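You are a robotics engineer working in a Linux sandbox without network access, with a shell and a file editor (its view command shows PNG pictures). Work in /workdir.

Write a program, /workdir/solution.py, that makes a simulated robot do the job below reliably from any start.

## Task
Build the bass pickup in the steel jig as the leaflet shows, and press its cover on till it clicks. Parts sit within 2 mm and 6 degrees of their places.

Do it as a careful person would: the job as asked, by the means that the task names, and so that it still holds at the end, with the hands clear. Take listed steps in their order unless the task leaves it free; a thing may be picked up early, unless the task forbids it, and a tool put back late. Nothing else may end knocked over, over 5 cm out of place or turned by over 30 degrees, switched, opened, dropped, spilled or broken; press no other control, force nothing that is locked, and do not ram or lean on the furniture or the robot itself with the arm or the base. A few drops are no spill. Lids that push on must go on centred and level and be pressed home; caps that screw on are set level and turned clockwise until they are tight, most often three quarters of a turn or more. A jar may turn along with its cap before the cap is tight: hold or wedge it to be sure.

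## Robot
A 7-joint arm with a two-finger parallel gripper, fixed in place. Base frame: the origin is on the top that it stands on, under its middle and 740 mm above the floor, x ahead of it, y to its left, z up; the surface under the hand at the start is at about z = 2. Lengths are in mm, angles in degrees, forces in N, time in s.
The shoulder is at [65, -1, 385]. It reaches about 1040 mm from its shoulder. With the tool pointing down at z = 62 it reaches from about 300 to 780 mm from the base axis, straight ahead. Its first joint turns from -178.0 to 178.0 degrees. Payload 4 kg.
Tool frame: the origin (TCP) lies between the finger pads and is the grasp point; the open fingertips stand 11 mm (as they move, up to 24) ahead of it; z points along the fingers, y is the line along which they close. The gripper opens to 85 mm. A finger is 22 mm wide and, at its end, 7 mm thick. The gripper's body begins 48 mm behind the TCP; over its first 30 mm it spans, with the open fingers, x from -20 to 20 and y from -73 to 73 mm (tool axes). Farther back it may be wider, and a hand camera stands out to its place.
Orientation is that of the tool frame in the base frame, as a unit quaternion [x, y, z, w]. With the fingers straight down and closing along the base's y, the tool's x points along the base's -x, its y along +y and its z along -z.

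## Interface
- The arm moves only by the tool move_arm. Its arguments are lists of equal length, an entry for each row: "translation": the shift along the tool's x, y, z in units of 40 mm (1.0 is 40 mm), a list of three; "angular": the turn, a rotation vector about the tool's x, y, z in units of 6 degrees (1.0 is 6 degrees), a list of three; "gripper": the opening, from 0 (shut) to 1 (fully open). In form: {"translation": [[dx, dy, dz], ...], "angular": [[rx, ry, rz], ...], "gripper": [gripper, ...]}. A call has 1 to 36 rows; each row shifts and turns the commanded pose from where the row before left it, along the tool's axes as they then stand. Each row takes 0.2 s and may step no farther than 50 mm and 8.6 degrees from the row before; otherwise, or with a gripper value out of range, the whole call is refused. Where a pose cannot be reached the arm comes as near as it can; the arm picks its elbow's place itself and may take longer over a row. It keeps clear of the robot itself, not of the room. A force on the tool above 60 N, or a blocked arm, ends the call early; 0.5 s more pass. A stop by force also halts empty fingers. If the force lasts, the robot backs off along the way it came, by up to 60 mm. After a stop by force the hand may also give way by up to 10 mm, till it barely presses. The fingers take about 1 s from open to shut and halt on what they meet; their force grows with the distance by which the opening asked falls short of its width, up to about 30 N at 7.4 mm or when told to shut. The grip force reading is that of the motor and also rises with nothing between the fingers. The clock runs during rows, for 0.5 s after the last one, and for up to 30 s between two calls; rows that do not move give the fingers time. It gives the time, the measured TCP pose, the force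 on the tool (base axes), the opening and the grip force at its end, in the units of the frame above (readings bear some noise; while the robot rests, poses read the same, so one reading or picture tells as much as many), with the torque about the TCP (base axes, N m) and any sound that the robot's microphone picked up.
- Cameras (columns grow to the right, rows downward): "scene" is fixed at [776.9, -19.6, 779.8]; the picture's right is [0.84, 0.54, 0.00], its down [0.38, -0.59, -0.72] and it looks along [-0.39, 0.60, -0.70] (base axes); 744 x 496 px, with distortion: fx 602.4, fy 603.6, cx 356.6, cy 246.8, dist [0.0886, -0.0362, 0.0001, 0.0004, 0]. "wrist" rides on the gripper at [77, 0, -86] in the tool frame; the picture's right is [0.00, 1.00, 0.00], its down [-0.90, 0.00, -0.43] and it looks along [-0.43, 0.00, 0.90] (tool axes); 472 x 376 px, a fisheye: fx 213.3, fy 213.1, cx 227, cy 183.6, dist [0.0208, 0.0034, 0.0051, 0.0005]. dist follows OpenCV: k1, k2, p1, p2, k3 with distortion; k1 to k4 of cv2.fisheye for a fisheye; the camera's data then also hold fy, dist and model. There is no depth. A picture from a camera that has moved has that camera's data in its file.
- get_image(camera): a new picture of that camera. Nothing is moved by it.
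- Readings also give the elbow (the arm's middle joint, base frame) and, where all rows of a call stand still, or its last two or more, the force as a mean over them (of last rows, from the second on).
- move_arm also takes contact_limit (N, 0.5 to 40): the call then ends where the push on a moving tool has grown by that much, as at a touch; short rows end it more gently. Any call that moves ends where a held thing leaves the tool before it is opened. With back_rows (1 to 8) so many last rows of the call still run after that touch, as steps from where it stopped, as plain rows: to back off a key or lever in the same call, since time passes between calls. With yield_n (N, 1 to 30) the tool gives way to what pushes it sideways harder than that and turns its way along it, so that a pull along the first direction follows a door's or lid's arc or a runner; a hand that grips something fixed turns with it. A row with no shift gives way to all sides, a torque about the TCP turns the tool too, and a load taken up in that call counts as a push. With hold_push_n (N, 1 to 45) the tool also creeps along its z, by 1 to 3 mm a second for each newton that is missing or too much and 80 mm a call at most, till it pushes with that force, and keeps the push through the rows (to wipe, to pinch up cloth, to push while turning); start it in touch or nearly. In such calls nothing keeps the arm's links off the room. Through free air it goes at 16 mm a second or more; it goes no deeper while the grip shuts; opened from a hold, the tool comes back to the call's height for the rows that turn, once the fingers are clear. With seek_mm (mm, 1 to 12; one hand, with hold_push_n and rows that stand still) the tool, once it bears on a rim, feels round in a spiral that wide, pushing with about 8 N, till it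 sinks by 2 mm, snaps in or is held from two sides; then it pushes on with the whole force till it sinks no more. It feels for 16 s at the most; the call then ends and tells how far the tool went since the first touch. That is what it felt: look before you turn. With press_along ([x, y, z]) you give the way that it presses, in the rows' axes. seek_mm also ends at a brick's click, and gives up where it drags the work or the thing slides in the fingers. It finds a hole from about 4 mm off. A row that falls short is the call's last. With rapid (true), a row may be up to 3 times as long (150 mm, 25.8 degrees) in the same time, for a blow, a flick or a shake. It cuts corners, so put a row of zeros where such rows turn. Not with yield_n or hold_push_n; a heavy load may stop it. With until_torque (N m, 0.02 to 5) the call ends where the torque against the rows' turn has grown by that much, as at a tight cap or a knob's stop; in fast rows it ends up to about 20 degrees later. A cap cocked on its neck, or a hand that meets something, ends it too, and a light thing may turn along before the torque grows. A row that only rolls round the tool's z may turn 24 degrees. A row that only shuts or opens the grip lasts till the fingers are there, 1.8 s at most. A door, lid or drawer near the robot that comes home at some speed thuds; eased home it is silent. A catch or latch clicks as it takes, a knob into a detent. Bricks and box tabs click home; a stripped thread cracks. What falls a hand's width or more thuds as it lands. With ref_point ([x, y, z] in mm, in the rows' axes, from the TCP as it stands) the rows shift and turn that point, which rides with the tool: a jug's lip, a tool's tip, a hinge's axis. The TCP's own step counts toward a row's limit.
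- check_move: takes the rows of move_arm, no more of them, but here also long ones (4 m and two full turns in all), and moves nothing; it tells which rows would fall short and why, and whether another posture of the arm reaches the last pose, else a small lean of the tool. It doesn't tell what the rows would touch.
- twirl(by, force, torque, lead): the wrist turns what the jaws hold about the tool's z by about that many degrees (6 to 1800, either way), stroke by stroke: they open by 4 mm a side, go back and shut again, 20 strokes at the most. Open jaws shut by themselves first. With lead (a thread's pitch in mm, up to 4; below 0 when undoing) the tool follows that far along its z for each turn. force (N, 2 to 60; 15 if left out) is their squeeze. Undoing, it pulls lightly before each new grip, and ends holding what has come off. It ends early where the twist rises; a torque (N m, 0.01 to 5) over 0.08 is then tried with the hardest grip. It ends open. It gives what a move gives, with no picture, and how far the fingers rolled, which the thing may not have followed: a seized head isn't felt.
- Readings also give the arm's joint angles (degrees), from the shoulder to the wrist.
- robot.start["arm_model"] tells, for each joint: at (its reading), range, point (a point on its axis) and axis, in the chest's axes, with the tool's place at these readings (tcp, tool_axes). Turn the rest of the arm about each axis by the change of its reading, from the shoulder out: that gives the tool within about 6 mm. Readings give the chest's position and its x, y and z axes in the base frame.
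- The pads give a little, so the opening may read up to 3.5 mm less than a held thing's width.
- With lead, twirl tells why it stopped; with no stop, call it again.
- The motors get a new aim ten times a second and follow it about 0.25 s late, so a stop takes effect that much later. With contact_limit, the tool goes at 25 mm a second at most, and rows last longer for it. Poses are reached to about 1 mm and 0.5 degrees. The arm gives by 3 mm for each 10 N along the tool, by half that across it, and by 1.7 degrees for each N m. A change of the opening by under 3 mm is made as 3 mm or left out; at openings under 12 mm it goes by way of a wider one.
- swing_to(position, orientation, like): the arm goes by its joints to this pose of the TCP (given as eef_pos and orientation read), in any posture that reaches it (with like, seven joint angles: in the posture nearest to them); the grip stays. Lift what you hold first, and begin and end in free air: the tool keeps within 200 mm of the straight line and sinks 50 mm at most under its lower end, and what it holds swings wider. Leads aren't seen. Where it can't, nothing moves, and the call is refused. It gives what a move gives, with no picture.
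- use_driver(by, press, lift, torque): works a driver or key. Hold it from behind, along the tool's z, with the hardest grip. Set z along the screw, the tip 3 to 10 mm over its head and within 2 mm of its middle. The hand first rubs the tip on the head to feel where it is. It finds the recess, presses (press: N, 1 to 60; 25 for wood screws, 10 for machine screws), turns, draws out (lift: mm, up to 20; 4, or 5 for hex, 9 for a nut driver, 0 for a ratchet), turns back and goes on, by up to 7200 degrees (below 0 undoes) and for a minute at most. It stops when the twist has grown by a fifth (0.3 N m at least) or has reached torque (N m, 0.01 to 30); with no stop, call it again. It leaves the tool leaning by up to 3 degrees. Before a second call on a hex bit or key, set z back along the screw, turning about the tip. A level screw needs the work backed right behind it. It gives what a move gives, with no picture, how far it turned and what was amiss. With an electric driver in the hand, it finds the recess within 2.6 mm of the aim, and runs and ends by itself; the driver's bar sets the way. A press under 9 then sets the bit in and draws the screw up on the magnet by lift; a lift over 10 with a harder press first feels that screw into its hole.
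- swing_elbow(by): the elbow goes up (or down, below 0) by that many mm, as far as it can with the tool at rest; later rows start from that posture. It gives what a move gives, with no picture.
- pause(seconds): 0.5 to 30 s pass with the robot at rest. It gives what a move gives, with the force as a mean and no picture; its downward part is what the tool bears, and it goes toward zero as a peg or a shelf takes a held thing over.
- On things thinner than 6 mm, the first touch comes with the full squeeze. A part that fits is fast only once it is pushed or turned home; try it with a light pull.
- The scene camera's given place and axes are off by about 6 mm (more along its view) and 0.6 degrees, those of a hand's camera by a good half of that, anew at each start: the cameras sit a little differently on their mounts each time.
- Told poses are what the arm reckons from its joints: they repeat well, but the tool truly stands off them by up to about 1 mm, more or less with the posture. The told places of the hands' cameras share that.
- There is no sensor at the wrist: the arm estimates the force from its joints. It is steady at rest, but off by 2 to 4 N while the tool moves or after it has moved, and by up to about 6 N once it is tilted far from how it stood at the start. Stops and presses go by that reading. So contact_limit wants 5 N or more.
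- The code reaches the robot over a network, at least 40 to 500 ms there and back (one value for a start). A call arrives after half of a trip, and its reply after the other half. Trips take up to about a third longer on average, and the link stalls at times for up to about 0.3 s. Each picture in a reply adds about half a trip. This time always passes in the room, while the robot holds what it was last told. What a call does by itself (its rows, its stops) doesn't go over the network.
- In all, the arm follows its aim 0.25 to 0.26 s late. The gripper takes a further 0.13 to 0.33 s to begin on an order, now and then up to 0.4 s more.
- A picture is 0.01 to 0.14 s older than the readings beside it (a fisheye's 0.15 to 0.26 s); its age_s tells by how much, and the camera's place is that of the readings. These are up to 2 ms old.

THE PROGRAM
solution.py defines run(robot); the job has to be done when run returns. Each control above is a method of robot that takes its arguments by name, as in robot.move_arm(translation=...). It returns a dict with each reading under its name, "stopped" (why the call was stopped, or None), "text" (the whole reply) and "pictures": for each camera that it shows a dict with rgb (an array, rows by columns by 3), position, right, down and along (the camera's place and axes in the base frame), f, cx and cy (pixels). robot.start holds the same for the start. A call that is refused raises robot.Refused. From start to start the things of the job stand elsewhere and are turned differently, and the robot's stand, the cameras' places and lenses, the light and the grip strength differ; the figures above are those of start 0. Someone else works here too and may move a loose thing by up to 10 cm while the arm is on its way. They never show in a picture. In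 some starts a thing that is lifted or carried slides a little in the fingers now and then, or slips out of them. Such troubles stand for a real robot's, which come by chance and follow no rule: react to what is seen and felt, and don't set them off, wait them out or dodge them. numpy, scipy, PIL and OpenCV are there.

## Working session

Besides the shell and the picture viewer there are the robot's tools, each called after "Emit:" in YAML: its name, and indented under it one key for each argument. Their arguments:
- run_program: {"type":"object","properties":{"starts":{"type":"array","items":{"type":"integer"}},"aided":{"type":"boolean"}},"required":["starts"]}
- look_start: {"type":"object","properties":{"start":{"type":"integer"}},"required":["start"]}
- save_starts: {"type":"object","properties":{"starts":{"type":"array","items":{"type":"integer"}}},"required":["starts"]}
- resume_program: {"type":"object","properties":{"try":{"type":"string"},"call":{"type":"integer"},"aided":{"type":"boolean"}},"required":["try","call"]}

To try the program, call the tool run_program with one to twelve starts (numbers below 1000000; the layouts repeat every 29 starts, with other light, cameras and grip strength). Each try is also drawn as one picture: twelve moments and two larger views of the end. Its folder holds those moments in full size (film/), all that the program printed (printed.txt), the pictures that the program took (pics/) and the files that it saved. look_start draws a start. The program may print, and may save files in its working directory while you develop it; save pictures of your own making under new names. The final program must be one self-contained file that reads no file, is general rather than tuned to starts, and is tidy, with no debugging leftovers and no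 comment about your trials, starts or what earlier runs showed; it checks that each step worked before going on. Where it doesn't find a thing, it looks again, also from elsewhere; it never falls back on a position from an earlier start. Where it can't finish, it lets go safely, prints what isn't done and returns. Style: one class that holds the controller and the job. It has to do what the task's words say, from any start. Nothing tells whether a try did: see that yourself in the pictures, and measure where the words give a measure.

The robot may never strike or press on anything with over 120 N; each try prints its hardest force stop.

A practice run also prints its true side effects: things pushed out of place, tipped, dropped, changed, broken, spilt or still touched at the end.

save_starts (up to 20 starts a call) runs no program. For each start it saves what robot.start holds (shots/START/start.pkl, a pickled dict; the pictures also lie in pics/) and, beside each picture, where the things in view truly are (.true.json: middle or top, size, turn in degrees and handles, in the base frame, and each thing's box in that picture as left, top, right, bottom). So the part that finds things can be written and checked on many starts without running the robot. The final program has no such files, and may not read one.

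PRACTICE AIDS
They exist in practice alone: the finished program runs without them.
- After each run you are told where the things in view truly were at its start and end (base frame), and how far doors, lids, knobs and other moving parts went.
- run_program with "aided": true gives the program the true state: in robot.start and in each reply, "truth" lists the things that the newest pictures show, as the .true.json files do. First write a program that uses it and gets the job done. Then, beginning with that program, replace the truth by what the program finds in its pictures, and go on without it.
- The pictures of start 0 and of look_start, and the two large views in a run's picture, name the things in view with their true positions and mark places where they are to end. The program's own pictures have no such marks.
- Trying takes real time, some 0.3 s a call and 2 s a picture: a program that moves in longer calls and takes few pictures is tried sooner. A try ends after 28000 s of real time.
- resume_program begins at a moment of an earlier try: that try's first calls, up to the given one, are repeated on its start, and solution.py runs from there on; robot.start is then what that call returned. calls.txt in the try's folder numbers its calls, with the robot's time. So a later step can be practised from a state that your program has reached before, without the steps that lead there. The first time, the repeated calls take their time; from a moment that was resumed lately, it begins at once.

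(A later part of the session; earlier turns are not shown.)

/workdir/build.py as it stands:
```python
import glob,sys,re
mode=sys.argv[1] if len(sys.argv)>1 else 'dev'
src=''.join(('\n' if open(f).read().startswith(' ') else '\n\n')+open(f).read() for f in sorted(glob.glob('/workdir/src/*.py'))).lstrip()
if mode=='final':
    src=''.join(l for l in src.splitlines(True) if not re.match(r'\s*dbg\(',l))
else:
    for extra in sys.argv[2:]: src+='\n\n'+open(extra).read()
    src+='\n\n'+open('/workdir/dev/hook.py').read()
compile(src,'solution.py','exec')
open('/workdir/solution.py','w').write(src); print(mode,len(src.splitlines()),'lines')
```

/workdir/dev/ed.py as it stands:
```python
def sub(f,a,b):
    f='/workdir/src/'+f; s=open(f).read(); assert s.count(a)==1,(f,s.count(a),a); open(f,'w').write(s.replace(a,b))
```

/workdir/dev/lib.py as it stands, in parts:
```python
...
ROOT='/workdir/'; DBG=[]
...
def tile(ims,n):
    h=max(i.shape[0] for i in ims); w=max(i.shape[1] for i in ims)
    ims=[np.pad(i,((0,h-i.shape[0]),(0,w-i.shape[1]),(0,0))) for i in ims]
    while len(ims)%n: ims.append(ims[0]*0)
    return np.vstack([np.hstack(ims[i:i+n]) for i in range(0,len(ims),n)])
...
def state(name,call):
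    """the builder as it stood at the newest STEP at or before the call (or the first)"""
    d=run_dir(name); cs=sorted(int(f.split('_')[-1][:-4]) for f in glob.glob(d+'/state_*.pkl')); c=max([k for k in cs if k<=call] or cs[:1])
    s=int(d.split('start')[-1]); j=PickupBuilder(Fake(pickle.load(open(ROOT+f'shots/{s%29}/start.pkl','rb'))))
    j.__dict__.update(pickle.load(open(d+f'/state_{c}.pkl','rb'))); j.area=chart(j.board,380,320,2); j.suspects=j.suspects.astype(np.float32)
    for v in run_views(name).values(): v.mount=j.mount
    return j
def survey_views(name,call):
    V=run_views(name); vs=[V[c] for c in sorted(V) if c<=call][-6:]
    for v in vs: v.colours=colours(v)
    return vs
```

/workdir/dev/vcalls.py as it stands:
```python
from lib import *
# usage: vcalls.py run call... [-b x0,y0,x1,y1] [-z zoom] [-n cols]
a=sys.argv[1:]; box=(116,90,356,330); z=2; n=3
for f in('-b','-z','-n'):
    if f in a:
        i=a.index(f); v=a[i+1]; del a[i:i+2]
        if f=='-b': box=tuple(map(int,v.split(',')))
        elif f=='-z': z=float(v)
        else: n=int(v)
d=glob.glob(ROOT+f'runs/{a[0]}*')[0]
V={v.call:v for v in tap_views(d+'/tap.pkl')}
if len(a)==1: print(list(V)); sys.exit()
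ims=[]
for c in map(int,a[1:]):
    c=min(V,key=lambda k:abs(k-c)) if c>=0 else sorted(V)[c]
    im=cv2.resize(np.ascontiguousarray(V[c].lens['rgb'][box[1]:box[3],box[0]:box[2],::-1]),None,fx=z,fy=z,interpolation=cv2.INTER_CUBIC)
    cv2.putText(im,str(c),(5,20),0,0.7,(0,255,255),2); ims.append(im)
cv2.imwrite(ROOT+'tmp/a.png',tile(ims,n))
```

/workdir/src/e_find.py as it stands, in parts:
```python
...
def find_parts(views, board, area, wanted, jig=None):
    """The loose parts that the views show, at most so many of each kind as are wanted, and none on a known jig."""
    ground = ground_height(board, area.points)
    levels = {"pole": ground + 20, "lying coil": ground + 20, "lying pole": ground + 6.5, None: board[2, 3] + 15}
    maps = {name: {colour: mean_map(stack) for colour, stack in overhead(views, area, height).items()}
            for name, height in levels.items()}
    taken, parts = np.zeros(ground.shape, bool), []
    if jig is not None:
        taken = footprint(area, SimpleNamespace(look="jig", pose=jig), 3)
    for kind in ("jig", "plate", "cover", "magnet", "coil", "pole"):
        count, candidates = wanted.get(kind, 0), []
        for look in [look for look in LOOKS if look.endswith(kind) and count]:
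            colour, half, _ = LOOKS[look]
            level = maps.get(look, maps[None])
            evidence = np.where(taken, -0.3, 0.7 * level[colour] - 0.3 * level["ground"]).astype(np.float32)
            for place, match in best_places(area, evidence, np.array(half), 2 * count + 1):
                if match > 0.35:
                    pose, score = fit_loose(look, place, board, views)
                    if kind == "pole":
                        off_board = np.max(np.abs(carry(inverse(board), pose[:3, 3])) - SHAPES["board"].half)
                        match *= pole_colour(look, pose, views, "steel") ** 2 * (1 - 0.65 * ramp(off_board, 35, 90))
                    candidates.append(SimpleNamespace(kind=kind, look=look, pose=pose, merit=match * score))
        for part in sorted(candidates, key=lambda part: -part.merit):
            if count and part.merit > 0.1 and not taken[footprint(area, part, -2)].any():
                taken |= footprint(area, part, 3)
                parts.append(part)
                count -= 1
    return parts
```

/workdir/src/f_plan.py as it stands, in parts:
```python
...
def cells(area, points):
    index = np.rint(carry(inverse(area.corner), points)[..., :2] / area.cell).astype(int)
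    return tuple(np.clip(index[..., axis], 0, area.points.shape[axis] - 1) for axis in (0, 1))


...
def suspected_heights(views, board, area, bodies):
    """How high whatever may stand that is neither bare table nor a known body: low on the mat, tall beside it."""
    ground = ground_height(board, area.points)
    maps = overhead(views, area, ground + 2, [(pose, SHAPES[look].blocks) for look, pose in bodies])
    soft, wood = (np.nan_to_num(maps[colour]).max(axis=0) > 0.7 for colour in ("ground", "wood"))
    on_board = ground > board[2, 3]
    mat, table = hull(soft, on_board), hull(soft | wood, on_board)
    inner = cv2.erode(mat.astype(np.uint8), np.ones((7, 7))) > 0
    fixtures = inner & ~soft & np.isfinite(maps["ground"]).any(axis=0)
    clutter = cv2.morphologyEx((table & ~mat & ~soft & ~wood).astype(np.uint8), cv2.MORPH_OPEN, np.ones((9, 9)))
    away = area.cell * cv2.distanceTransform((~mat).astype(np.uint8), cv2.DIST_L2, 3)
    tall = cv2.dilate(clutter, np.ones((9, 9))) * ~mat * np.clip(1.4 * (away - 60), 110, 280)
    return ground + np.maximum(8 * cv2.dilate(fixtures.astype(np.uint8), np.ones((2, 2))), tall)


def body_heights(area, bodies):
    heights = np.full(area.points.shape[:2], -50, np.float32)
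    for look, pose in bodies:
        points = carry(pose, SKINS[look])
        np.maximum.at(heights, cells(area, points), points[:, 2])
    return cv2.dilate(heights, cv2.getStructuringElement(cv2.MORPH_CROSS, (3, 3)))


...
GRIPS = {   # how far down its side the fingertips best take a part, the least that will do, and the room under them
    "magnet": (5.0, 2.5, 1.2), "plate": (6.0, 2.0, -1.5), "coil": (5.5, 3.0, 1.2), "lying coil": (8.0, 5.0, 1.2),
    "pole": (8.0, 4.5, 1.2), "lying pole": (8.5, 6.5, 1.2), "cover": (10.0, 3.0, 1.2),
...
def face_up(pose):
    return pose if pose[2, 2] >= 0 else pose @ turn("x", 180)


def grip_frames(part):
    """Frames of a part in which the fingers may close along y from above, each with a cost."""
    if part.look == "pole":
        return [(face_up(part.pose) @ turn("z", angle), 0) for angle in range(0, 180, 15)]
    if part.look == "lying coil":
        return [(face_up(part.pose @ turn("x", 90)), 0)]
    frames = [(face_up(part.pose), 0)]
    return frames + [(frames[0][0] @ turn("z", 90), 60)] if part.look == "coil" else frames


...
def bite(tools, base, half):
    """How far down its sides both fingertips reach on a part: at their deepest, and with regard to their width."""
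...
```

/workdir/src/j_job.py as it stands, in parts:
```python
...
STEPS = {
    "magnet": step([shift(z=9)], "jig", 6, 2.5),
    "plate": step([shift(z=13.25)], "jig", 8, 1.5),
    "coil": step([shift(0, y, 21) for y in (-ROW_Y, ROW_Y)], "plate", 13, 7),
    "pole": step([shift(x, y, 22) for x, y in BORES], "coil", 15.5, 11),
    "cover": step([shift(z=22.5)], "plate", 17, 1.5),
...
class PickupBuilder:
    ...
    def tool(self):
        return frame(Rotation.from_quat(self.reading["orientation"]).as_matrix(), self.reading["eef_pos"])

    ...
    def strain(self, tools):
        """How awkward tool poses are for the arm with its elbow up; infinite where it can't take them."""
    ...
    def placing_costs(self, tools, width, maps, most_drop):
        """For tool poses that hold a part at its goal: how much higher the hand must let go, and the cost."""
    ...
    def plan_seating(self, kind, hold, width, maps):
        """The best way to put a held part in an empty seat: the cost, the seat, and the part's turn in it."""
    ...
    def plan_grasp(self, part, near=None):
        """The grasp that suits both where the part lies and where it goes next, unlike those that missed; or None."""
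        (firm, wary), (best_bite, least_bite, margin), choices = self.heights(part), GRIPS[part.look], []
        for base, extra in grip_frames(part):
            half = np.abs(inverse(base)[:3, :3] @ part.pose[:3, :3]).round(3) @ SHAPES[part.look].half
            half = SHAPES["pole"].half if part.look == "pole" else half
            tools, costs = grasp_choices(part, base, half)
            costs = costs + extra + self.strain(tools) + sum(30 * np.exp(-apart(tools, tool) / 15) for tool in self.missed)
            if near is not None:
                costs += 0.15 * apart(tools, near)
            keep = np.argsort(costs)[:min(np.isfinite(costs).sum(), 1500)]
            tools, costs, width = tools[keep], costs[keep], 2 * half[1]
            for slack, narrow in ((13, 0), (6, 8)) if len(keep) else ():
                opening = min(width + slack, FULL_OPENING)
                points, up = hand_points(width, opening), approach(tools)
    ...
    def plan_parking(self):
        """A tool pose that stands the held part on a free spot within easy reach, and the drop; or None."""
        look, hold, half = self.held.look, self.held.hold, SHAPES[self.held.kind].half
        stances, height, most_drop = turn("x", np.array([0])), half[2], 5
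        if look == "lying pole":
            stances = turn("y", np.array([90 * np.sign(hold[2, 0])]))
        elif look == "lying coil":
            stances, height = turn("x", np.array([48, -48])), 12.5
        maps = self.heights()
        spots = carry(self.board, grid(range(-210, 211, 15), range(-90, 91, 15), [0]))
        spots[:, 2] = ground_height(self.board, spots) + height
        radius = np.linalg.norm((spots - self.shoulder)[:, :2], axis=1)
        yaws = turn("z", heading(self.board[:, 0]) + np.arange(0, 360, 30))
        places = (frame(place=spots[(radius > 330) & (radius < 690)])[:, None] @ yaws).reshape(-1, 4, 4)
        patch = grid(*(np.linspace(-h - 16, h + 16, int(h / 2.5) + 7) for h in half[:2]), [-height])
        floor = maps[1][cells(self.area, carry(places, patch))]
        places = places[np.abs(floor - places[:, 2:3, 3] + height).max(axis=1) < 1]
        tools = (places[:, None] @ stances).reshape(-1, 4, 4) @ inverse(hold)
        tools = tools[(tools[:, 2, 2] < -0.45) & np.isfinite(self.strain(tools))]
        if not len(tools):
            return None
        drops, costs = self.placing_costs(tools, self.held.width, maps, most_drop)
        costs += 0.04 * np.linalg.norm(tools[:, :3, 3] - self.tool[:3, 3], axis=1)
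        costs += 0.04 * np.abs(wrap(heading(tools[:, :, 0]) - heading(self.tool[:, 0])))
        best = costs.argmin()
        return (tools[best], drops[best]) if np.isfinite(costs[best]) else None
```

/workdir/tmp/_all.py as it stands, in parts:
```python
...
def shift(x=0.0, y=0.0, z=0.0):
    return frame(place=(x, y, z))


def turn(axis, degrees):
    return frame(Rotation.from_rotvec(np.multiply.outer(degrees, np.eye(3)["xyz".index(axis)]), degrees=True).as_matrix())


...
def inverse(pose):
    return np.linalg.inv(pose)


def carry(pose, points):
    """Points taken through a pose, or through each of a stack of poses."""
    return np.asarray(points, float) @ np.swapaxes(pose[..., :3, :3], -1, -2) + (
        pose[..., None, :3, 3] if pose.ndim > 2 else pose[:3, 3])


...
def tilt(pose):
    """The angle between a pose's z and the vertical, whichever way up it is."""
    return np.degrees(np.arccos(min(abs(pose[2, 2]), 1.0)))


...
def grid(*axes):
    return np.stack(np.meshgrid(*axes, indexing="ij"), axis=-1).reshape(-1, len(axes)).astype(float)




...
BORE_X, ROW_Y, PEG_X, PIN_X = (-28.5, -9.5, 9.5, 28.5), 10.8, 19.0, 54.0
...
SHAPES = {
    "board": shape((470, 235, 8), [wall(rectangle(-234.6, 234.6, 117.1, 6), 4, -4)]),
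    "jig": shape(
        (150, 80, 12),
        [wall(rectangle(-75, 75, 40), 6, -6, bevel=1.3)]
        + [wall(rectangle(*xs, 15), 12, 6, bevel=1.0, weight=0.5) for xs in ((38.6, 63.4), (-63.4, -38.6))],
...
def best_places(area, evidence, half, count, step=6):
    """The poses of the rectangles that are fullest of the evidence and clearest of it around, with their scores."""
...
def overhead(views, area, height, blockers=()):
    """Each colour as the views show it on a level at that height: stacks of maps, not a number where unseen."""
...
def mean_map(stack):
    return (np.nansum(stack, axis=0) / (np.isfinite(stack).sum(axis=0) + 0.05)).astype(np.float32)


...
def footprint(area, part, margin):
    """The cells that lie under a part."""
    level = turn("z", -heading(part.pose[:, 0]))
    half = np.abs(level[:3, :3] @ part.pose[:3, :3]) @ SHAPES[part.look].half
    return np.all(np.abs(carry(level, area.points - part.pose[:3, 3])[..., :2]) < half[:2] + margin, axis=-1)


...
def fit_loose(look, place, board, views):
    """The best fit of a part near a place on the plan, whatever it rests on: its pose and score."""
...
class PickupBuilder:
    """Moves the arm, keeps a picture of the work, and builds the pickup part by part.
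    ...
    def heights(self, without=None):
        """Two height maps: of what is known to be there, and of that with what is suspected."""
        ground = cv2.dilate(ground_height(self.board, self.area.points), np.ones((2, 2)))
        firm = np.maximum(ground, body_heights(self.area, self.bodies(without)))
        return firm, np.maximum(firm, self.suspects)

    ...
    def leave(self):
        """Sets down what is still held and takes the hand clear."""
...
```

```bash
cd /workdir/dev && ls && python vcalls.py 016_start74 32 51 -b 90,40,382,300 -z 2 -n 2 && cat > /tmp/t1.py <<'E'
from lib import *
np.set_printoptions(precision=1,suppress=True,linewidth=200)
ims=[]
for name,call in (('016_start74',30),('016_start76',77),('016_start79',79)):
    j=state(name,call)
    firm,wary=j.heights()
    im=np.clip(np.dstack([firm,firm,wary])*8,0,255).astype(np.uint8)
    ims.append(cv2.resize(im[::-1,::-1],None,fx=1.3,fy=1.3,interpolation=cv2.INTER_NEAREST))
cv2.imwrite(ROOT+'tmp/b.png',tile(ims,3))
E
cp /tmp/t1.py t1.py; python t1.py
```

```text
__pycache__
col.py
collect.py
ed.py
ex.py
fing.py
fing2.py
fing3.py
handeye.py
hook.py
lib.py
replay.py
shape.py
sheet.py
t10.py
t2.py
t3.py
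t4.py
t5.py
t6.py
t7.py
t8.py
t9.py
tboard.py
tcand.py
tcol.py
tfind.py
tg.py
thold.py
tplan.py
tpole.py
v0.py
vcalls.py
vfind.py
vterr.py
vtruth.py
x_cover.py
x_fine.py
x_reach.py
```

View /workdir/tmp/a.png

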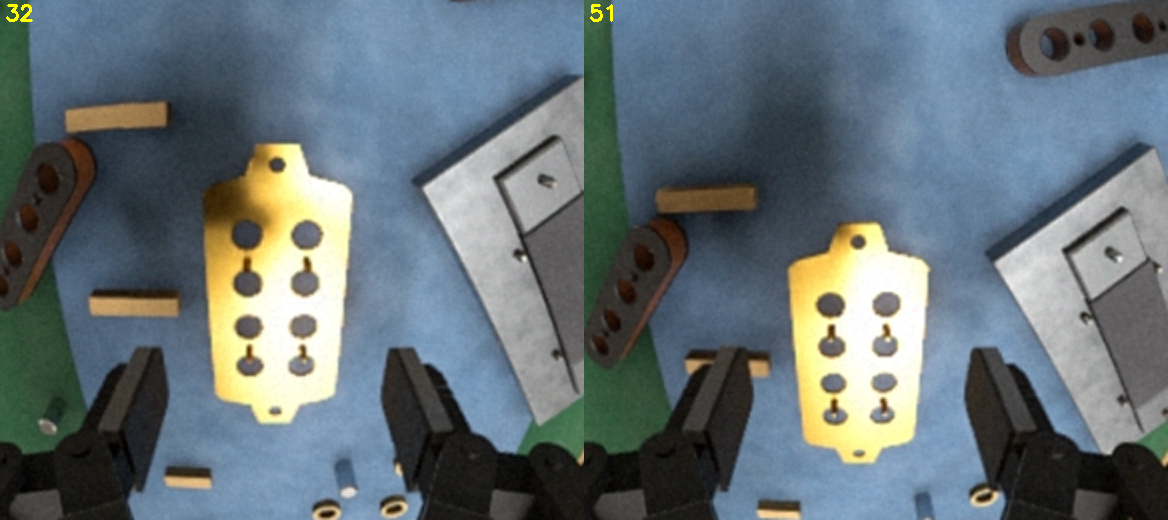

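View /workdir/tmp/b.png

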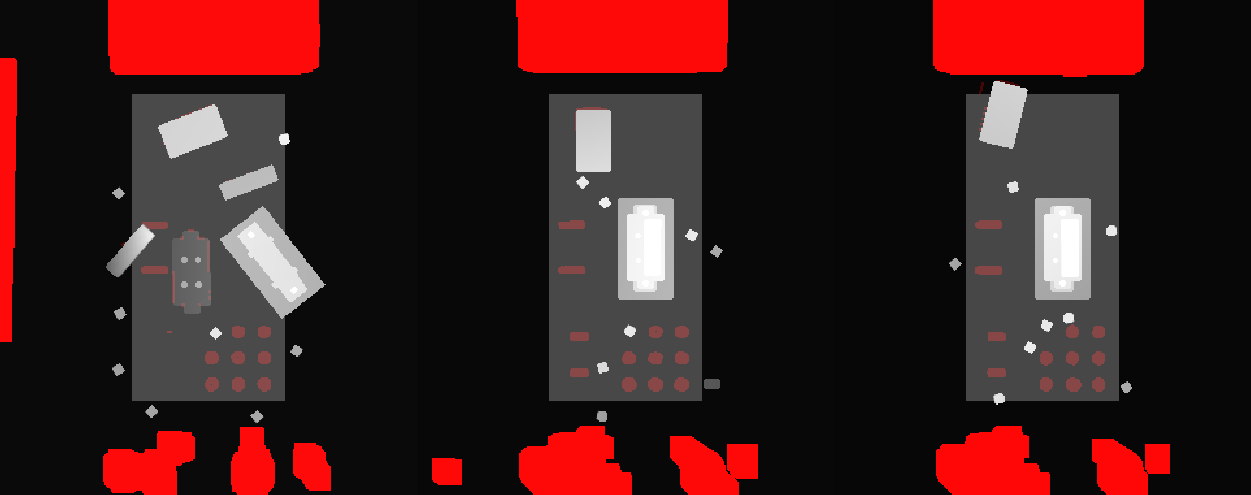

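```bash
cd /workdir/dev && cat > t1.py <<'E'
from lib import *
np.set_printoptions(precision=1,suppress=True,linewidth=200)
ims=[]
for name,call in (('016_start71',93),('016_start74',69)):
    j=state(name,call); vs=survey_views(name,call)
    maps={c:mean_map(s) for c,s in overhead(vs,j.area,j.board[2,3]+15).items()}
    for c in ('brass','ground','light'):
        im=np.clip(maps[c]*255,0,255).astype(np.uint8)[60:-60,70:-70]
        ims.append(cv2.cvtColor(cv2.resize(im[::-1,::-1],None,fx=1.3,fy=1.3,interpolation=cv2.INTER_NEAREST),cv2.COLOR_GRAY2BGR))
    taken=footprint(j.area,SimpleNamespace(look='jig',pose=j.jig),3)
    ev=np.where(taken,-.3,.7*maps['brass']-.3*maps['ground']).astype(np.float32)
    for place,m in best_places(j.area,ev,np.array((55,26)),3):
        p,s=fit_loose('plate',place,j.board,vs); print(place[:3,3],round(m,2),p[:3,3],round(s,2))
    for v in vs[1:4]: ims.append(cv2.resize(v.lens['rgb'][:300,60:410,::-1],None,fx=.8,fy=.8))
cv2.imwrite(ROOT+'tmp/b.png',tile(ims,6))
E
python t1.py
```

```text
[281.3 594.3   5.4] 0.53 [282.5 594.7  11.2] 0.86
[319.3 780.3   5.4] 0.36 [322.4 781.4  20.9] 0.41
[231.1 264.4   5.3] 0.28 [232.  261.5  -0.8] 0.31
[307.1 545.    5.7] 0.57 [307.5 543.5  11.4] 0.87
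[285.  759.    5.7] 0.37 [288.6 761.5  22.8] 0.49
[233.3 260.9   5.6] 0.32 [231.9 258.4  15.5] 0.29
```

View /workdir/tmp/b.png

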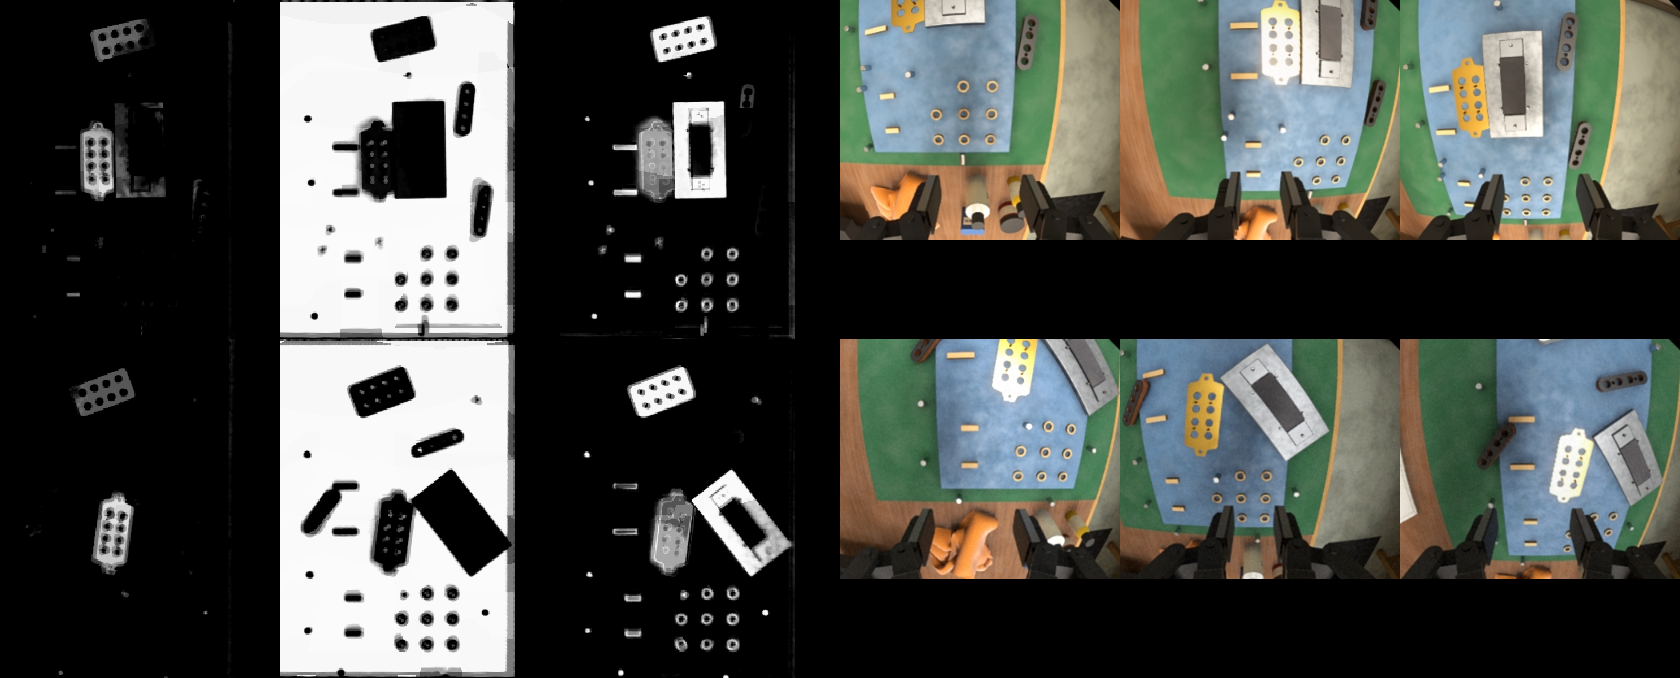

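```bash
cd /workdir/dev && cat > /tmp/e1.py <<'E'
import sys; sys.path.insert(0,'/workdir/dev')
from ed import sub
sub('e_find.py','''    for kind in ("jig", "plate", "cover", "magnet", "coil", "pole"):
        count, candidates = wanted.get(kind, 0), []
''','''    for least, kind in itertools.product((0.38, 0.1), ("jig", "plate", "cover", "magnet", "coil", "pole")):
        count, candidates = wanted[kind] - sum(part.kind == kind for part in parts), []
''')
sub('e_find.py','''part.merit > 0.1 and not taken[footprint(area, part, -2)].any():''','''part.merit > least and np.mean([*taken[footprint(area, part, -2)], 0]) < 0.3:''')
sub('e_find.py','''"""The loose parts that the views show, at most so many of each kind as are wanted, and none on a known jig."""''',
 '''"""The loose parts that the views show beside a known jig: the plain ones first, and no more than are wanted."""''')
sub('f_plan.py','''    fixtures = inner & ~soft & np.isfinite(maps["ground"]).any(axis=0)
''','''    known = cv2.dilate(body_heights(area, bodies), np.ones((3, 3))) > 0
    fixtures = inner & ~soft & ~known & np.isfinite(maps["ground"]).any(axis=0)
''')
sub('f_plan.py','''    return ground + np.maximum(8 * cv2.dilate(fixtures.astype(np.uint8), np.ones((2, 2))), tall)''',
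'''    return ground + np.maximum(8 * cv2.dilate(fixtures.astype(np.uint8), np.ones((2, 2))) + 1.5 * ~inner, tall)''')
sub('f_plan.py','''    """Frames of a part in which the fingers may close along y from above, each with a cost."""
    if part.look == "pole":
        return [(face_up(part.pose) @ turn("z", angle), 0) for angle in range(0, 180, 15)]
    if part.look == "lying coil":
        return [(face_up(part.pose @ turn("x", 90)), 0)]
    frames = [(face_up(part.pose), 0)]
    return frames + [(frames[0][0] @ turn("z", 90), 60)] if part.look == "coil" else frames
''','''    """The boxes of a part on which the fingers may close along y from above: pose, half size and cost."""
    pose, half = face_up(part.pose), SHAPES[part.look].half
    if part.look == "pole":
        return [(pose @ turn("z", angle), half, 0) for angle in range(0, 180, 15)]
    if part.look == "lying coil":
        return [(face_up(part.pose @ turn("x", 90)), half[[0, 2, 1]], 0)]
    if part.look == "coil":
        return [(pose, half, 0), (pose @ turn("z", 90), half[[1, 0, 2]], 60)]
    if part.look == "plate":
        pegs, slant = np.array([1.5, np.hypot(PEG_X, ROW_Y) + 1.5, 4.6]), np.degrees(np.arctan2(PEG_X, ROW_Y))
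        return [(pose, half, 0)] + [(pose @ shift(z=5.9) @ turn("z", angle), pegs, 20) for angle in (slant, -slant)]
    return [(pose, half, 0)]
''')
sub('f_plan.py','''    if part.look == "pole":
        rolls = [0]
''','''    if half[0] < 5:
        rolls = [0]
''')
sub('f_plan.py','"plate": (6.0, 2.0, -1.5)','"plate": (6.5, 3.5, 0.8)')
sub('j_job.py','''        for base, extra in grip_frames(part):
            half = np.abs(inverse(base)[:3, :3] @ part.pose[:3, :3]).round(3) @ SHAPES[part.look].half
            half = SHAPES["pole"].half if part.look == "pole" else half
''','''        for base, half, extra in grip_frames(part):
''')
sub('j_job.py','''        spots = carry(self.board, grid(range(-210, 211, 15), range(-90, 91, 15), [0]))
''','''        spots = carry(self.board, grid(range(-210, 211, 15), range(-165, 166, 15), [0]))
''')
sub('j_job.py','''        patch = grid(*(np.linspace(-h - 16, h + 16, int(h / 2.5) + 7) for h in half[:2]), [-height])
        floor = maps[1][cells(self.area, carry(places, patch))]
        places = places[np.abs(floor - places[:, 2:3, 3] + height).max(axis=1) < 1]
        tools = (places[:, None] @ stances).reshape(-1, 4, 4) @ inverse(hold)
        tools = tools[(tools[:, 2, 2] < -0.45) & np.isfinite(self.strain(tools))]
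        if not len(tools):
            return None
        drops, costs = self.placing_costs(tools, self.held.width, maps, most_drop)
        costs += 0.04 * np.linalg.norm(tools[:, :3, 3] - self.tool[:3, 3], axis=1)
''','''        patch = grid(*(np.linspace(-h - 22, h + 22, int(h / 2) + 12) for h in half[:2]), [-height])
        bumps = maps[1][cells(self.area, carry(places, patch))] - places[:, 2:3, 3] + height
        beyond = np.max(np.abs(patch[:, :2]) - half[:2], axis=1)
        level = np.abs(bumps[:, beyond < 7]).max(axis=1) < 1
        crowding = np.repeat(np.max((np.abs(bumps[level]) > 1) * (26 - beyond), axis=1), len(stances))
        tools = (places[level, None] @ stances).reshape(-1, 4, 4) @ inverse(hold)
        usable = (tools[:, 2, 2] < -0.45) & np.isfinite(self.strain(tools))
        if not usable.any():
            return None
        tools = tools[usable]
        drops, costs = self.placing_costs(tools, self.held.width, maps, most_drop)
        costs += 0.7 * crowding[usable] + 0.04 * np.linalg.norm(tools[:, :3, 3] - self.tool[:3, 3], axis=1)
''')
E
python /tmp/e1.py && cat > tg.py <<'E'
from lib import *
np.set_printoptions(precision=0,suppress=True,linewidth=200)
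def show(j,p,g):
    if g is None: return 'NONE'
    base,half,_=min(grip_frames(p),key=lambda f: abs(2*f[1][1]-g.width)+1-abs(f[0][:3,1]@g.tool[:3,1]))
    t=inverse(base)@g.tool
    b=bite(g.tool[None],base,half)
    seat=j.plan_seating(p.kind,g.hold,g.width,j.heights(p))[0] if p.look in STEPS else -1
    return '%s c%.0f seat%.0f lean%.0f/%.0f roll%.0f along%.0f bite%.1f/%.1f w%.0f/%.0f'%(p.look,g.cost,seat,np.degrees(np.arccos(-g.tool[2,2])),np.degrees(np.arcsin(t[2,0])),np.degrees(np.arcsin(t[2,1])),t[0,3]+20*t[0,2],b[0][0],b[1][0],g.width,g.opening)
if __name__=='__main__':
    j=state(sys.argv[1],int(sys.argv[2]))
    for p in j.loose:
        if p.kind==sys.argv[3]: print(p.pose[:3,3],round(tilt(p.pose)),show(j,p,j.plan_grasp(p)))
E
for r in 016_start71 016_start74 016_start69 016_start75 016_start76 016_start79 016_start60 015_start65; do python tg.py $r 30 plate; done; cat tplan.py; cat x_cover.py | head -30
```

```text
[257. 590.  18.] 13 plate c22 seat1 lean13/-0 roll0 along0 bite6.5/6.5 w47/60
[288. 544.  11.] 2 plate c22 seat0 lean2/0 roll0 along-0 bite6.5/6.5 w47/60
[247. 525.  11.] 19 plate c24 seat2 lean15/5 roll0 along1 bite6.5/6.0 w47/60
[642. 223.  13.] 10 plate c14 seat4 lean2/10 roll0 along-9 bite6.1/5.0 w52/65
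[262. 487.  17.] 25 plate c24 seat3 lean25/0 roll0 along0 bite6.5/6.5 w47/60
[233. 581.  19.] 1 plate c13 seat1 lean1/0 roll0 along-28 bite6.5/6.5 w52/65
[425. 215.  14.] 12 plate c24 seat2 lean15/-5 roll0 along-1 bite6.5/6.0 w47/60
[210. 413.  16.] 10 plate c23 seat2 lean10/0 roll0 along-0 bite6.5/6.5 w47/60
from tg import *
SEQ=['magnet','plate','coil','pole','cover']; done=set()
for s,vs in surveys(list(map(int,sys.argv[1:]))):
    if s%29 in done: continue
    done.add(s%29)
    j=offline(s,vs); print(s)
    for kind in SEQ:
        for p in [p for p in j.loose if p.kind==kind]:
            g=j.plan_grasp(p)
            if g is None or g.cost>30: print('    ',p.pose[:3,3],round(tilt(p.pose)),show(j,p,g))
            j.built.append((kind,j.empty_seats(kind)[0])); j.loose=[q for q in j.loose if q is not p]
def run(robot):
    j=restored(robot,'013_start30',220)
    j.pick([p for p in j.loose if p.kind=='cover'][0]); held=j.held
    seat=j.empty_seats('cover')[0]; way=turn('z',0)
    goal=lambda h: j.jig@seat@shift(z=h)@way@inverse(held.hold)
    if not np.isfinite(j.strain(goal(0)[None])[0]): way=turn('z',180)
    j.travel(goal(30))
    for h in (20,18):
        v=j.look(); j.measure_hold(v); j.measure_jig([v]); j.glide(goal(h),5)
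    for h in np.arange(16.5,-9,-1.5):
        j.move([goal(h),goal(h),goal(h)]); dbg('H',h,untwist(inverse(j.jig@seat)@j.tool@held.hold@inverse(way)),j.reading['wrist_force'],j.reading['moment'],j.reading['grip_width'],j.sounds)
        if j.reading['wrist_force'][2]>22: break
    j.measure_hold(j.look()); j.release(56); j.look()
    def tool(h): return j.jig@seat@shift(z=8+h)@turn('z',b)@turn('x',180)@shift(z=-fingertip(70))
    b=90
    if j.strain(tool(0)[None])[0]>j.strain((tool(0)@turn('z',180))[None])[0]: b=-90
    j.travel(tool(25),70); j.look(); j.glide(tool(10))
    for h in np.arange(8,-16,-1.5):
        j.move([tool(h)]*3); dbg('H',h,untwist(inverse(tool(0))@j.tool),j.reading['wrist_force'],j.reading['moment'],j.reading['grip_width'],j.sounds)
        if j.reading['wrist_force'][2]>42: break
    j.look(); j.glide(tool(50)); j.look()
```

```bash
cd /workdir && cat > dev/x_stop.py <<'E'
_add=PickupBuilder.add_part
def _stop(self,kind):
    if kind==_STOP: self.leave(); raise SystemError('dev stop')
    return _add(self,kind)
PickupBuilder.add_part=_stop
E
(echo "_STOP='pole'"; cat dev/x_stop.py) > /tmp/x.py; python build.py dev /tmp/x.py
```

```text
dev 1345 lines
```

Emit:
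run_program:
  starts: [71,74,76,79]
  aided: true

```text
start 71: the program ran to its end; ended at 195 s after 93 calls; force stops 0; side effects: none; picture: runs/017_start71/film.png
truly, at the start (base frame, mm): pickup jig middle [348.0, 611.0, 23.0], turned -89.0 degrees; bar magnet middle [245.0, 415.0, 21.0], turned 90.0 degrees; base plate middle [258.0, 589.0, 23.0], turned -95.0 degrees; wound coil middle [449.0, 516.0, 9.0], turned -99.0 degrees; wound coil middle [419.0, 673.0, 17.0], turned -97.0 degrees; pole piece middle [356.0, 332.0, 7.0], turned 180.0 degrees; pole piece middle [182.0, 560.0, 12.0], turned 45.0 degrees; pole piece middle [203.0, 459.0, 20.0], turned -7.0 degrees; pole piece middle [176.0, 658.0, 12.0], turned 35.0 degrees; pole piece middle [215.0, 490.0, 20.0], turned 50.0 degrees; pole piece middle [287.0, 471.0, 20.0], turned -35.0 degrees; pole piece middle [186.0, 355.0, 12.0], turned -81.0 degrees; pole piece middle [329.0, 725.0, 20.0], turned 177.0 degrees; bass pickup cover middle [323.0, 781.0, 18.0], turned -166.0 degrees; orange duster middle [230.0, 218.0, 22.0], its own corners [[181.0, 186.0, 1.0], [155.0, 258.0, 3.0], [275.0, 188.0, 31.0], [295.0, 145.0, 1.0]], 20% lying open; polish bottle middle [380.0, 280.0, 52.0], turned 90.0 degrees
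truly, at the end (base frame, mm): pickup jig middle [348.0, 611.0, 23.0], turned -89.0 degrees; bar magnet middle [348.0, 611.0, 25.0], turned 92.0 degrees; base plate middle [348.0, 611.0, 34.0], turned -89.0 degrees; wound coil middle [359.0, 612.0, 37.0], turned -89.0 degrees; wound coil middle [338.0, 611.0, 37.0], turned -89.0 degrees; pole piece middle [356.0, 332.0, 7.0], turned 180.0 degrees; pole piece middle [182.0, 560.0, 12.0], turned 45.0 degrees; pole piece middle [203.0, 459.0, 20.0], turned -7.0 degrees; pole piece middle [176.0, 658.0, 12.0], turned 35.0 degrees; pole piece middle [215.0, 490.0, 20.0], turned 50.0 degrees; pole piece middle [351.0, 426.0, 15.0], turned -63.0 degrees; pole piece middle [186.0, 355.0, 12.0], turned -81.0 degrees; pole piece middle [329.0, 725.0, 20.0], turned 177.0 degrees; bass pickup cover middle [323.0, 781.0, 18.0], turned -166.0 degrees; blue job board middle [315.0, 580.0, 10.0], turned 90.0 degrees; polish bottle middle [380.0, 280.0, 52.0], turned 90.0 degrees
Setback: stopped in row 7: the held thing left the tool; the commanded pose is now the measured one.
Traceback (most recent call last):
  File "solution.py", line 1300, in run
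    PickupBuilder(robot).build()
    ~~~~~~~~~~~~~~~~~~~~~~~~~~^^
  File "solution.py", line 1289, in build
    self.add_part(missing[0])
    ~~~~~~~~~~~~~^^^^^^^^^^^^
  File "solution.py", line 1306, in _stop
    if kind==_STOP: self.leave(); raise SystemError('dev stop')
                                  ^^^^^^^^^^^^^^^^^^^^^^^^^^^^^
SystemError: dev stop

start 74: the program ran to its end; ended at 138 s after 77 calls; force stops 0; side effects: none; picture: runs/017_start74/film.png
truly, at the start (base frame, mm): pickup jig middle [412.0, 559.0, 23.0], turned -52.0 degrees; bar magnet middle [245.0, 415.0, 21.0], turned 90.0 degrees; base plate middle [288.0, 543.0, 16.0], turned -89.0 degrees; wound coil middle [376.0, 681.0, 17.0], turned 20.0 degrees; wound coil middle [194.0, 575.0, 16.0], turned 50.0 degrees; pole piece middle [227.0, 329.0, 12.0], turned 138.0 degrees; pole piece middle [179.0, 479.0, 12.0], turned -100.0 degrees; pole piece middle [431.0, 747.0, 20.0], turned 73.0 degrees; pole piece middle [176.0, 393.0, 12.0], turned -45.0 degrees; pole piece middle [176.0, 664.0, 12.0], turned -93.0 degrees; pole piece middle [389.0, 321.0, 12.0], turned 3.0 degrees; pole piece middle [325.0, 449.0, 20.0], turned -86.0 degrees; pole piece middle [449.0, 421.0, 12.0], turned -136.0 degrees; bass pickup cover middle [290.0, 760.0, 18.0], turned -159.0 degrees; wax jar middle [449.0, 205.0, 25.0], turned 90.0 degrees; fret oil bottle middle [449.0, 280.0, 43.0], turned 90.0 degrees
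truly, at the end (base frame, mm): pickup jig middle [412.0, 559.0, 23.0], turned -52.0 degrees; bar magnet middle [413.0, 559.0, 25.0], turned 128.0 degrees; base plate middle [413.0, 559.0, 34.0], turned -52.0 degrees; wound coil middle [421.0, 566.0, 37.0], turned 128.0 degrees; wound coil middle [404.0, 553.0, 37.0], turned 128.0 degrees; pole piece middle [227.0, 329.0, 12.0], turned 138.0 degrees; pole piece middle [179.0, 479.0, 12.0], turned -100.0 degrees; pole piece middle [431.0, 747.0, 20.0], turned 73.0 degrees; pole piece middle [176.0, 393.0, 12.0], turned -45.0 degrees; pole piece middle [176.0, 664.0, 12.0], turned -93.0 degrees; pole piece middle [389.0, 321.0, 12.0], turned 3.0 degrees; pole piece middle [325.0, 449.0, 20.0], turned -86.0 degrees; pole piece middle [449.0, 421.0, 12.0], turned -136.0 degrees; bass pickup cover middle [290.0, 760.0, 18.0], turned -159.0 degrees; blue job board middle [315.0, 580.0, 10.0], turned 90.0 degrees; polish bottle middle [380.0, 280.0, 52.0], turned 90.0 degrees
Traceback (most recent call last):
  File "solution.py", line 1300, in run
    PickupBuilder(robot).build()
    ~~~~~~~~~~~~~~~~~~~~~~~~~~^^
  File "solution.py", line 1289, in build
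    self.add_part(missing[0])
    ~~~~~~~~~~~~~^^^^^^^^^^^^
  File "solution.py", line 1306, in _stop
    if kind==_STOP: self.leave(); raise SystemError('dev stop')
                                  ^^^^^^^^^^^^^^^^^^^^^^^^^^^^^
SystemError: dev stop

start 76: the program ran to its end; ended at 175 s after 100 calls; force stops 0; side effects: none; picture: runs/017_start76/film.png
truly, at the start (base frame, mm): pickup jig middle [395.0, 530.0, 23.0], turned 90.0 degrees; bar magnet middle [295.0, 365.0, 21.0], turned 90.0 degrees; base plate middle [260.0, 486.0, 22.0], turned -88.0 degrees; wound coil middle [504.0, 728.0, 14.0], turned -151.0 degrees; wound coil middle [395.0, 695.0, 17.0], turned 90.0 degrees; pole piece middle [495.0, 321.0, 7.0], turned 90.0 degrees; pole piece middle [328.0, 272.0, 12.0], turned 10.0 degrees; pole piece middle [299.0, 631.0, 20.0], turned -147.0 degrees; pole piece middle [466.0, 550.0, 20.0], turned 55.0 degrees; pole piece middle [333.0, 600.0, 20.0], turned -16.0 degrees; pole piece middle [329.0, 346.0, 20.0], turned -174.0 degrees; pole piece middle [371.0, 403.0, 20.0], turned 89.0 degrees; pole piece middle [504.0, 525.0, 12.0], turned 3.0 degrees; bass pickup cover middle [315.0, 695.0, 18.0], turned 90.0 degrees; fret oil bottle middle [499.0, 230.0, 43.0], turned 90.0 degrees; polish bottle middle [430.0, 230.0, 52.0], turned 90.0 degrees
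truly, at the end (base frame, mm): pickup jig middle [395.0, 530.0, 23.0], turned 90.0 degrees; bar magnet middle [395.0, 531.0, 25.0], turned 90.0 degrees; base plate middle [395.0, 531.0, 34.0], turned 90.0 degrees; wound coil middle [385.0, 531.0, 37.0], turned -90.0 degrees; wound coil middle [406.0, 531.0, 37.0], turned 90.0 degrees; pole piece middle [495.0, 321.0, 7.0], turned 90.0 degrees; pole piece middle [328.0, 272.0, 12.0], turned 10.0 degrees; pole piece middle [299.0, 631.0, 20.0], turned -147.0 degrees; pole piece middle [466.0, 550.0, 20.0], turned 55.0 degrees; pole piece middle [333.0, 600.0, 20.0], turned -16.0 degrees; pole piece middle [329.0, 346.0, 20.0], turned -174.0 degrees; pole piece middle [371.0, 403.0, 20.0], turned 89.0 degrees; pole piece middle [504.0, 525.0, 12.0], turned 3.0 degrees; bass pickup cover middle [315.0, 695.0, 18.0], turned 90.0 degrees; blue job board middle [365.0, 530.0, 10.0], turned 90.0 degrees; polish bottle middle [430.0, 230.0, 52.0], turned 90.0 degrees
Setback: the jig is not where it was.
Traceback (most recent call last):
  File "solution.py", line 1300, in run
    PickupBuilder(robot).build()
    ~~~~~~~~~~~~~~~~~~~~~~~~~~^^
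  File "solution.py", line 1289, in build
    self.add_part(missing[0])
    ~~~~~~~~~~~~~^^^^^^^^^^^^
  File "solution.py", line 1306, in _stop
    if kind==_STOP: self.leave(); raise SystemError('dev stop')
                                  ^^^^^^^^^^^^^^^^^^^^^^^^^^^^^
SystemError: dev stop

start 79: the program ran to its end; ended at 194 s after 98 calls; force stops 0; side effects: none; picture: runs/017_start79/film.png
truly, at the start (base frame, mm): pickup jig middle [345.0, 580.0, 23.0], turned 90.0 degrees; bar magnet middle [245.0, 415.0, 21.0], turned 90.0 degrees; base plate middle [233.0, 580.0, 24.0], turned 90.0 degrees; wound coil middle [442.0, 667.0, 15.0], turned 175.0 degrees; wound coil middle [375.0, 805.0, 17.0], turned 178.0 degrees; pole piece middle [248.0, 349.0, 20.0], turned 179.0 degrees; pole piece middle [295.0, 427.0, 20.0], turned -120.0 degrees; pole piece middle [180.0, 555.0, 12.0], turned 53.0 degrees; pole piece middle [354.0, 473.0, 20.0], turned -112.0 degrees; pole piece middle [420.0, 607.0, 20.0], turned 106.0 degrees; pole piece middle [443.0, 366.0, 12.0], turned -51.0 degrees; pole piece middle [320.0, 461.0, 20.0], turned 37.0 degrees; pole piece middle [269.0, 674.0, 20.0], turned 115.0 degrees; bass pickup cover middle [254.0, 785.0, 18.0], turned 76.0 degrees; polish bottle middle [380.0, 280.0, 52.0], turned 90.0 degrees; fret oil bottle middle [449.0, 280.0, 43.0], turned 90.0 degrees
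truly, at the end (base frame, mm): pickup jig middle [345.0, 580.0, 23.0], turned 90.0 degrees; bar magnet middle [345.0, 580.0, 25.0], turned 90.0 degrees; base plate middle [346.0, 581.0, 34.0], turned 90.0 degrees; wound coil middle [335.0, 581.0, 37.0], turned -90.0 degrees; wound coil middle [356.0, 581.0, 37.0], turned 90.0 degrees; pole piece middle [248.0, 349.0, 20.0], turned 179.0 degrees; pole piece middle [295.0, 427.0, 20.0], turned -120.0 degrees; pole piece middle [180.0, 555.0, 12.0], turned 53.0 degrees; pole piece middle [354.0, 473.0, 20.0], turned -112.0 degrees; pole piece middle [420.0, 607.0, 20.0], turned 106.0 degrees; pole piece middle [443.0, 366.0, 12.0], turned -51.0 degrees; pole piece middle [320.0, 461.0, 20.0], turned 37.0 degrees; pole piece middle [269.0, 674.0, 20.0], turned 115.0 degrees; bass pickup cover middle [254.0, 785.0, 18.0], turned 76.0 degrees; blue job board middle [315.0, 580.0, 10.0], turned 90.0 degrees; polish bottle middle [380.0, 280.0, 52.0], turned 90.0 degrees
Setback: stopped in row 1: the held thing left the tool; the commanded pose is now the measured one.
Traceback (most recent call last):
  File "solution.py", line 1300, in run
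    PickupBuilder(robot).build()
    ~~~~~~~~~~~~~~~~~~~~~~~~~~^^
  File "solution.py", line 1289, in build
    self.add_part(missing[0])
    ~~~~~~~~~~~~~^^^^^^^^^^^^
  File "solution.py", line 1306, in _stop
    if kind==_STOP: self.leave(); raise SystemError('dev stop')
                                  ^^^^^^^^^^^^^^^^^^^^^^^^^^^^^
SystemError: dev stop
```

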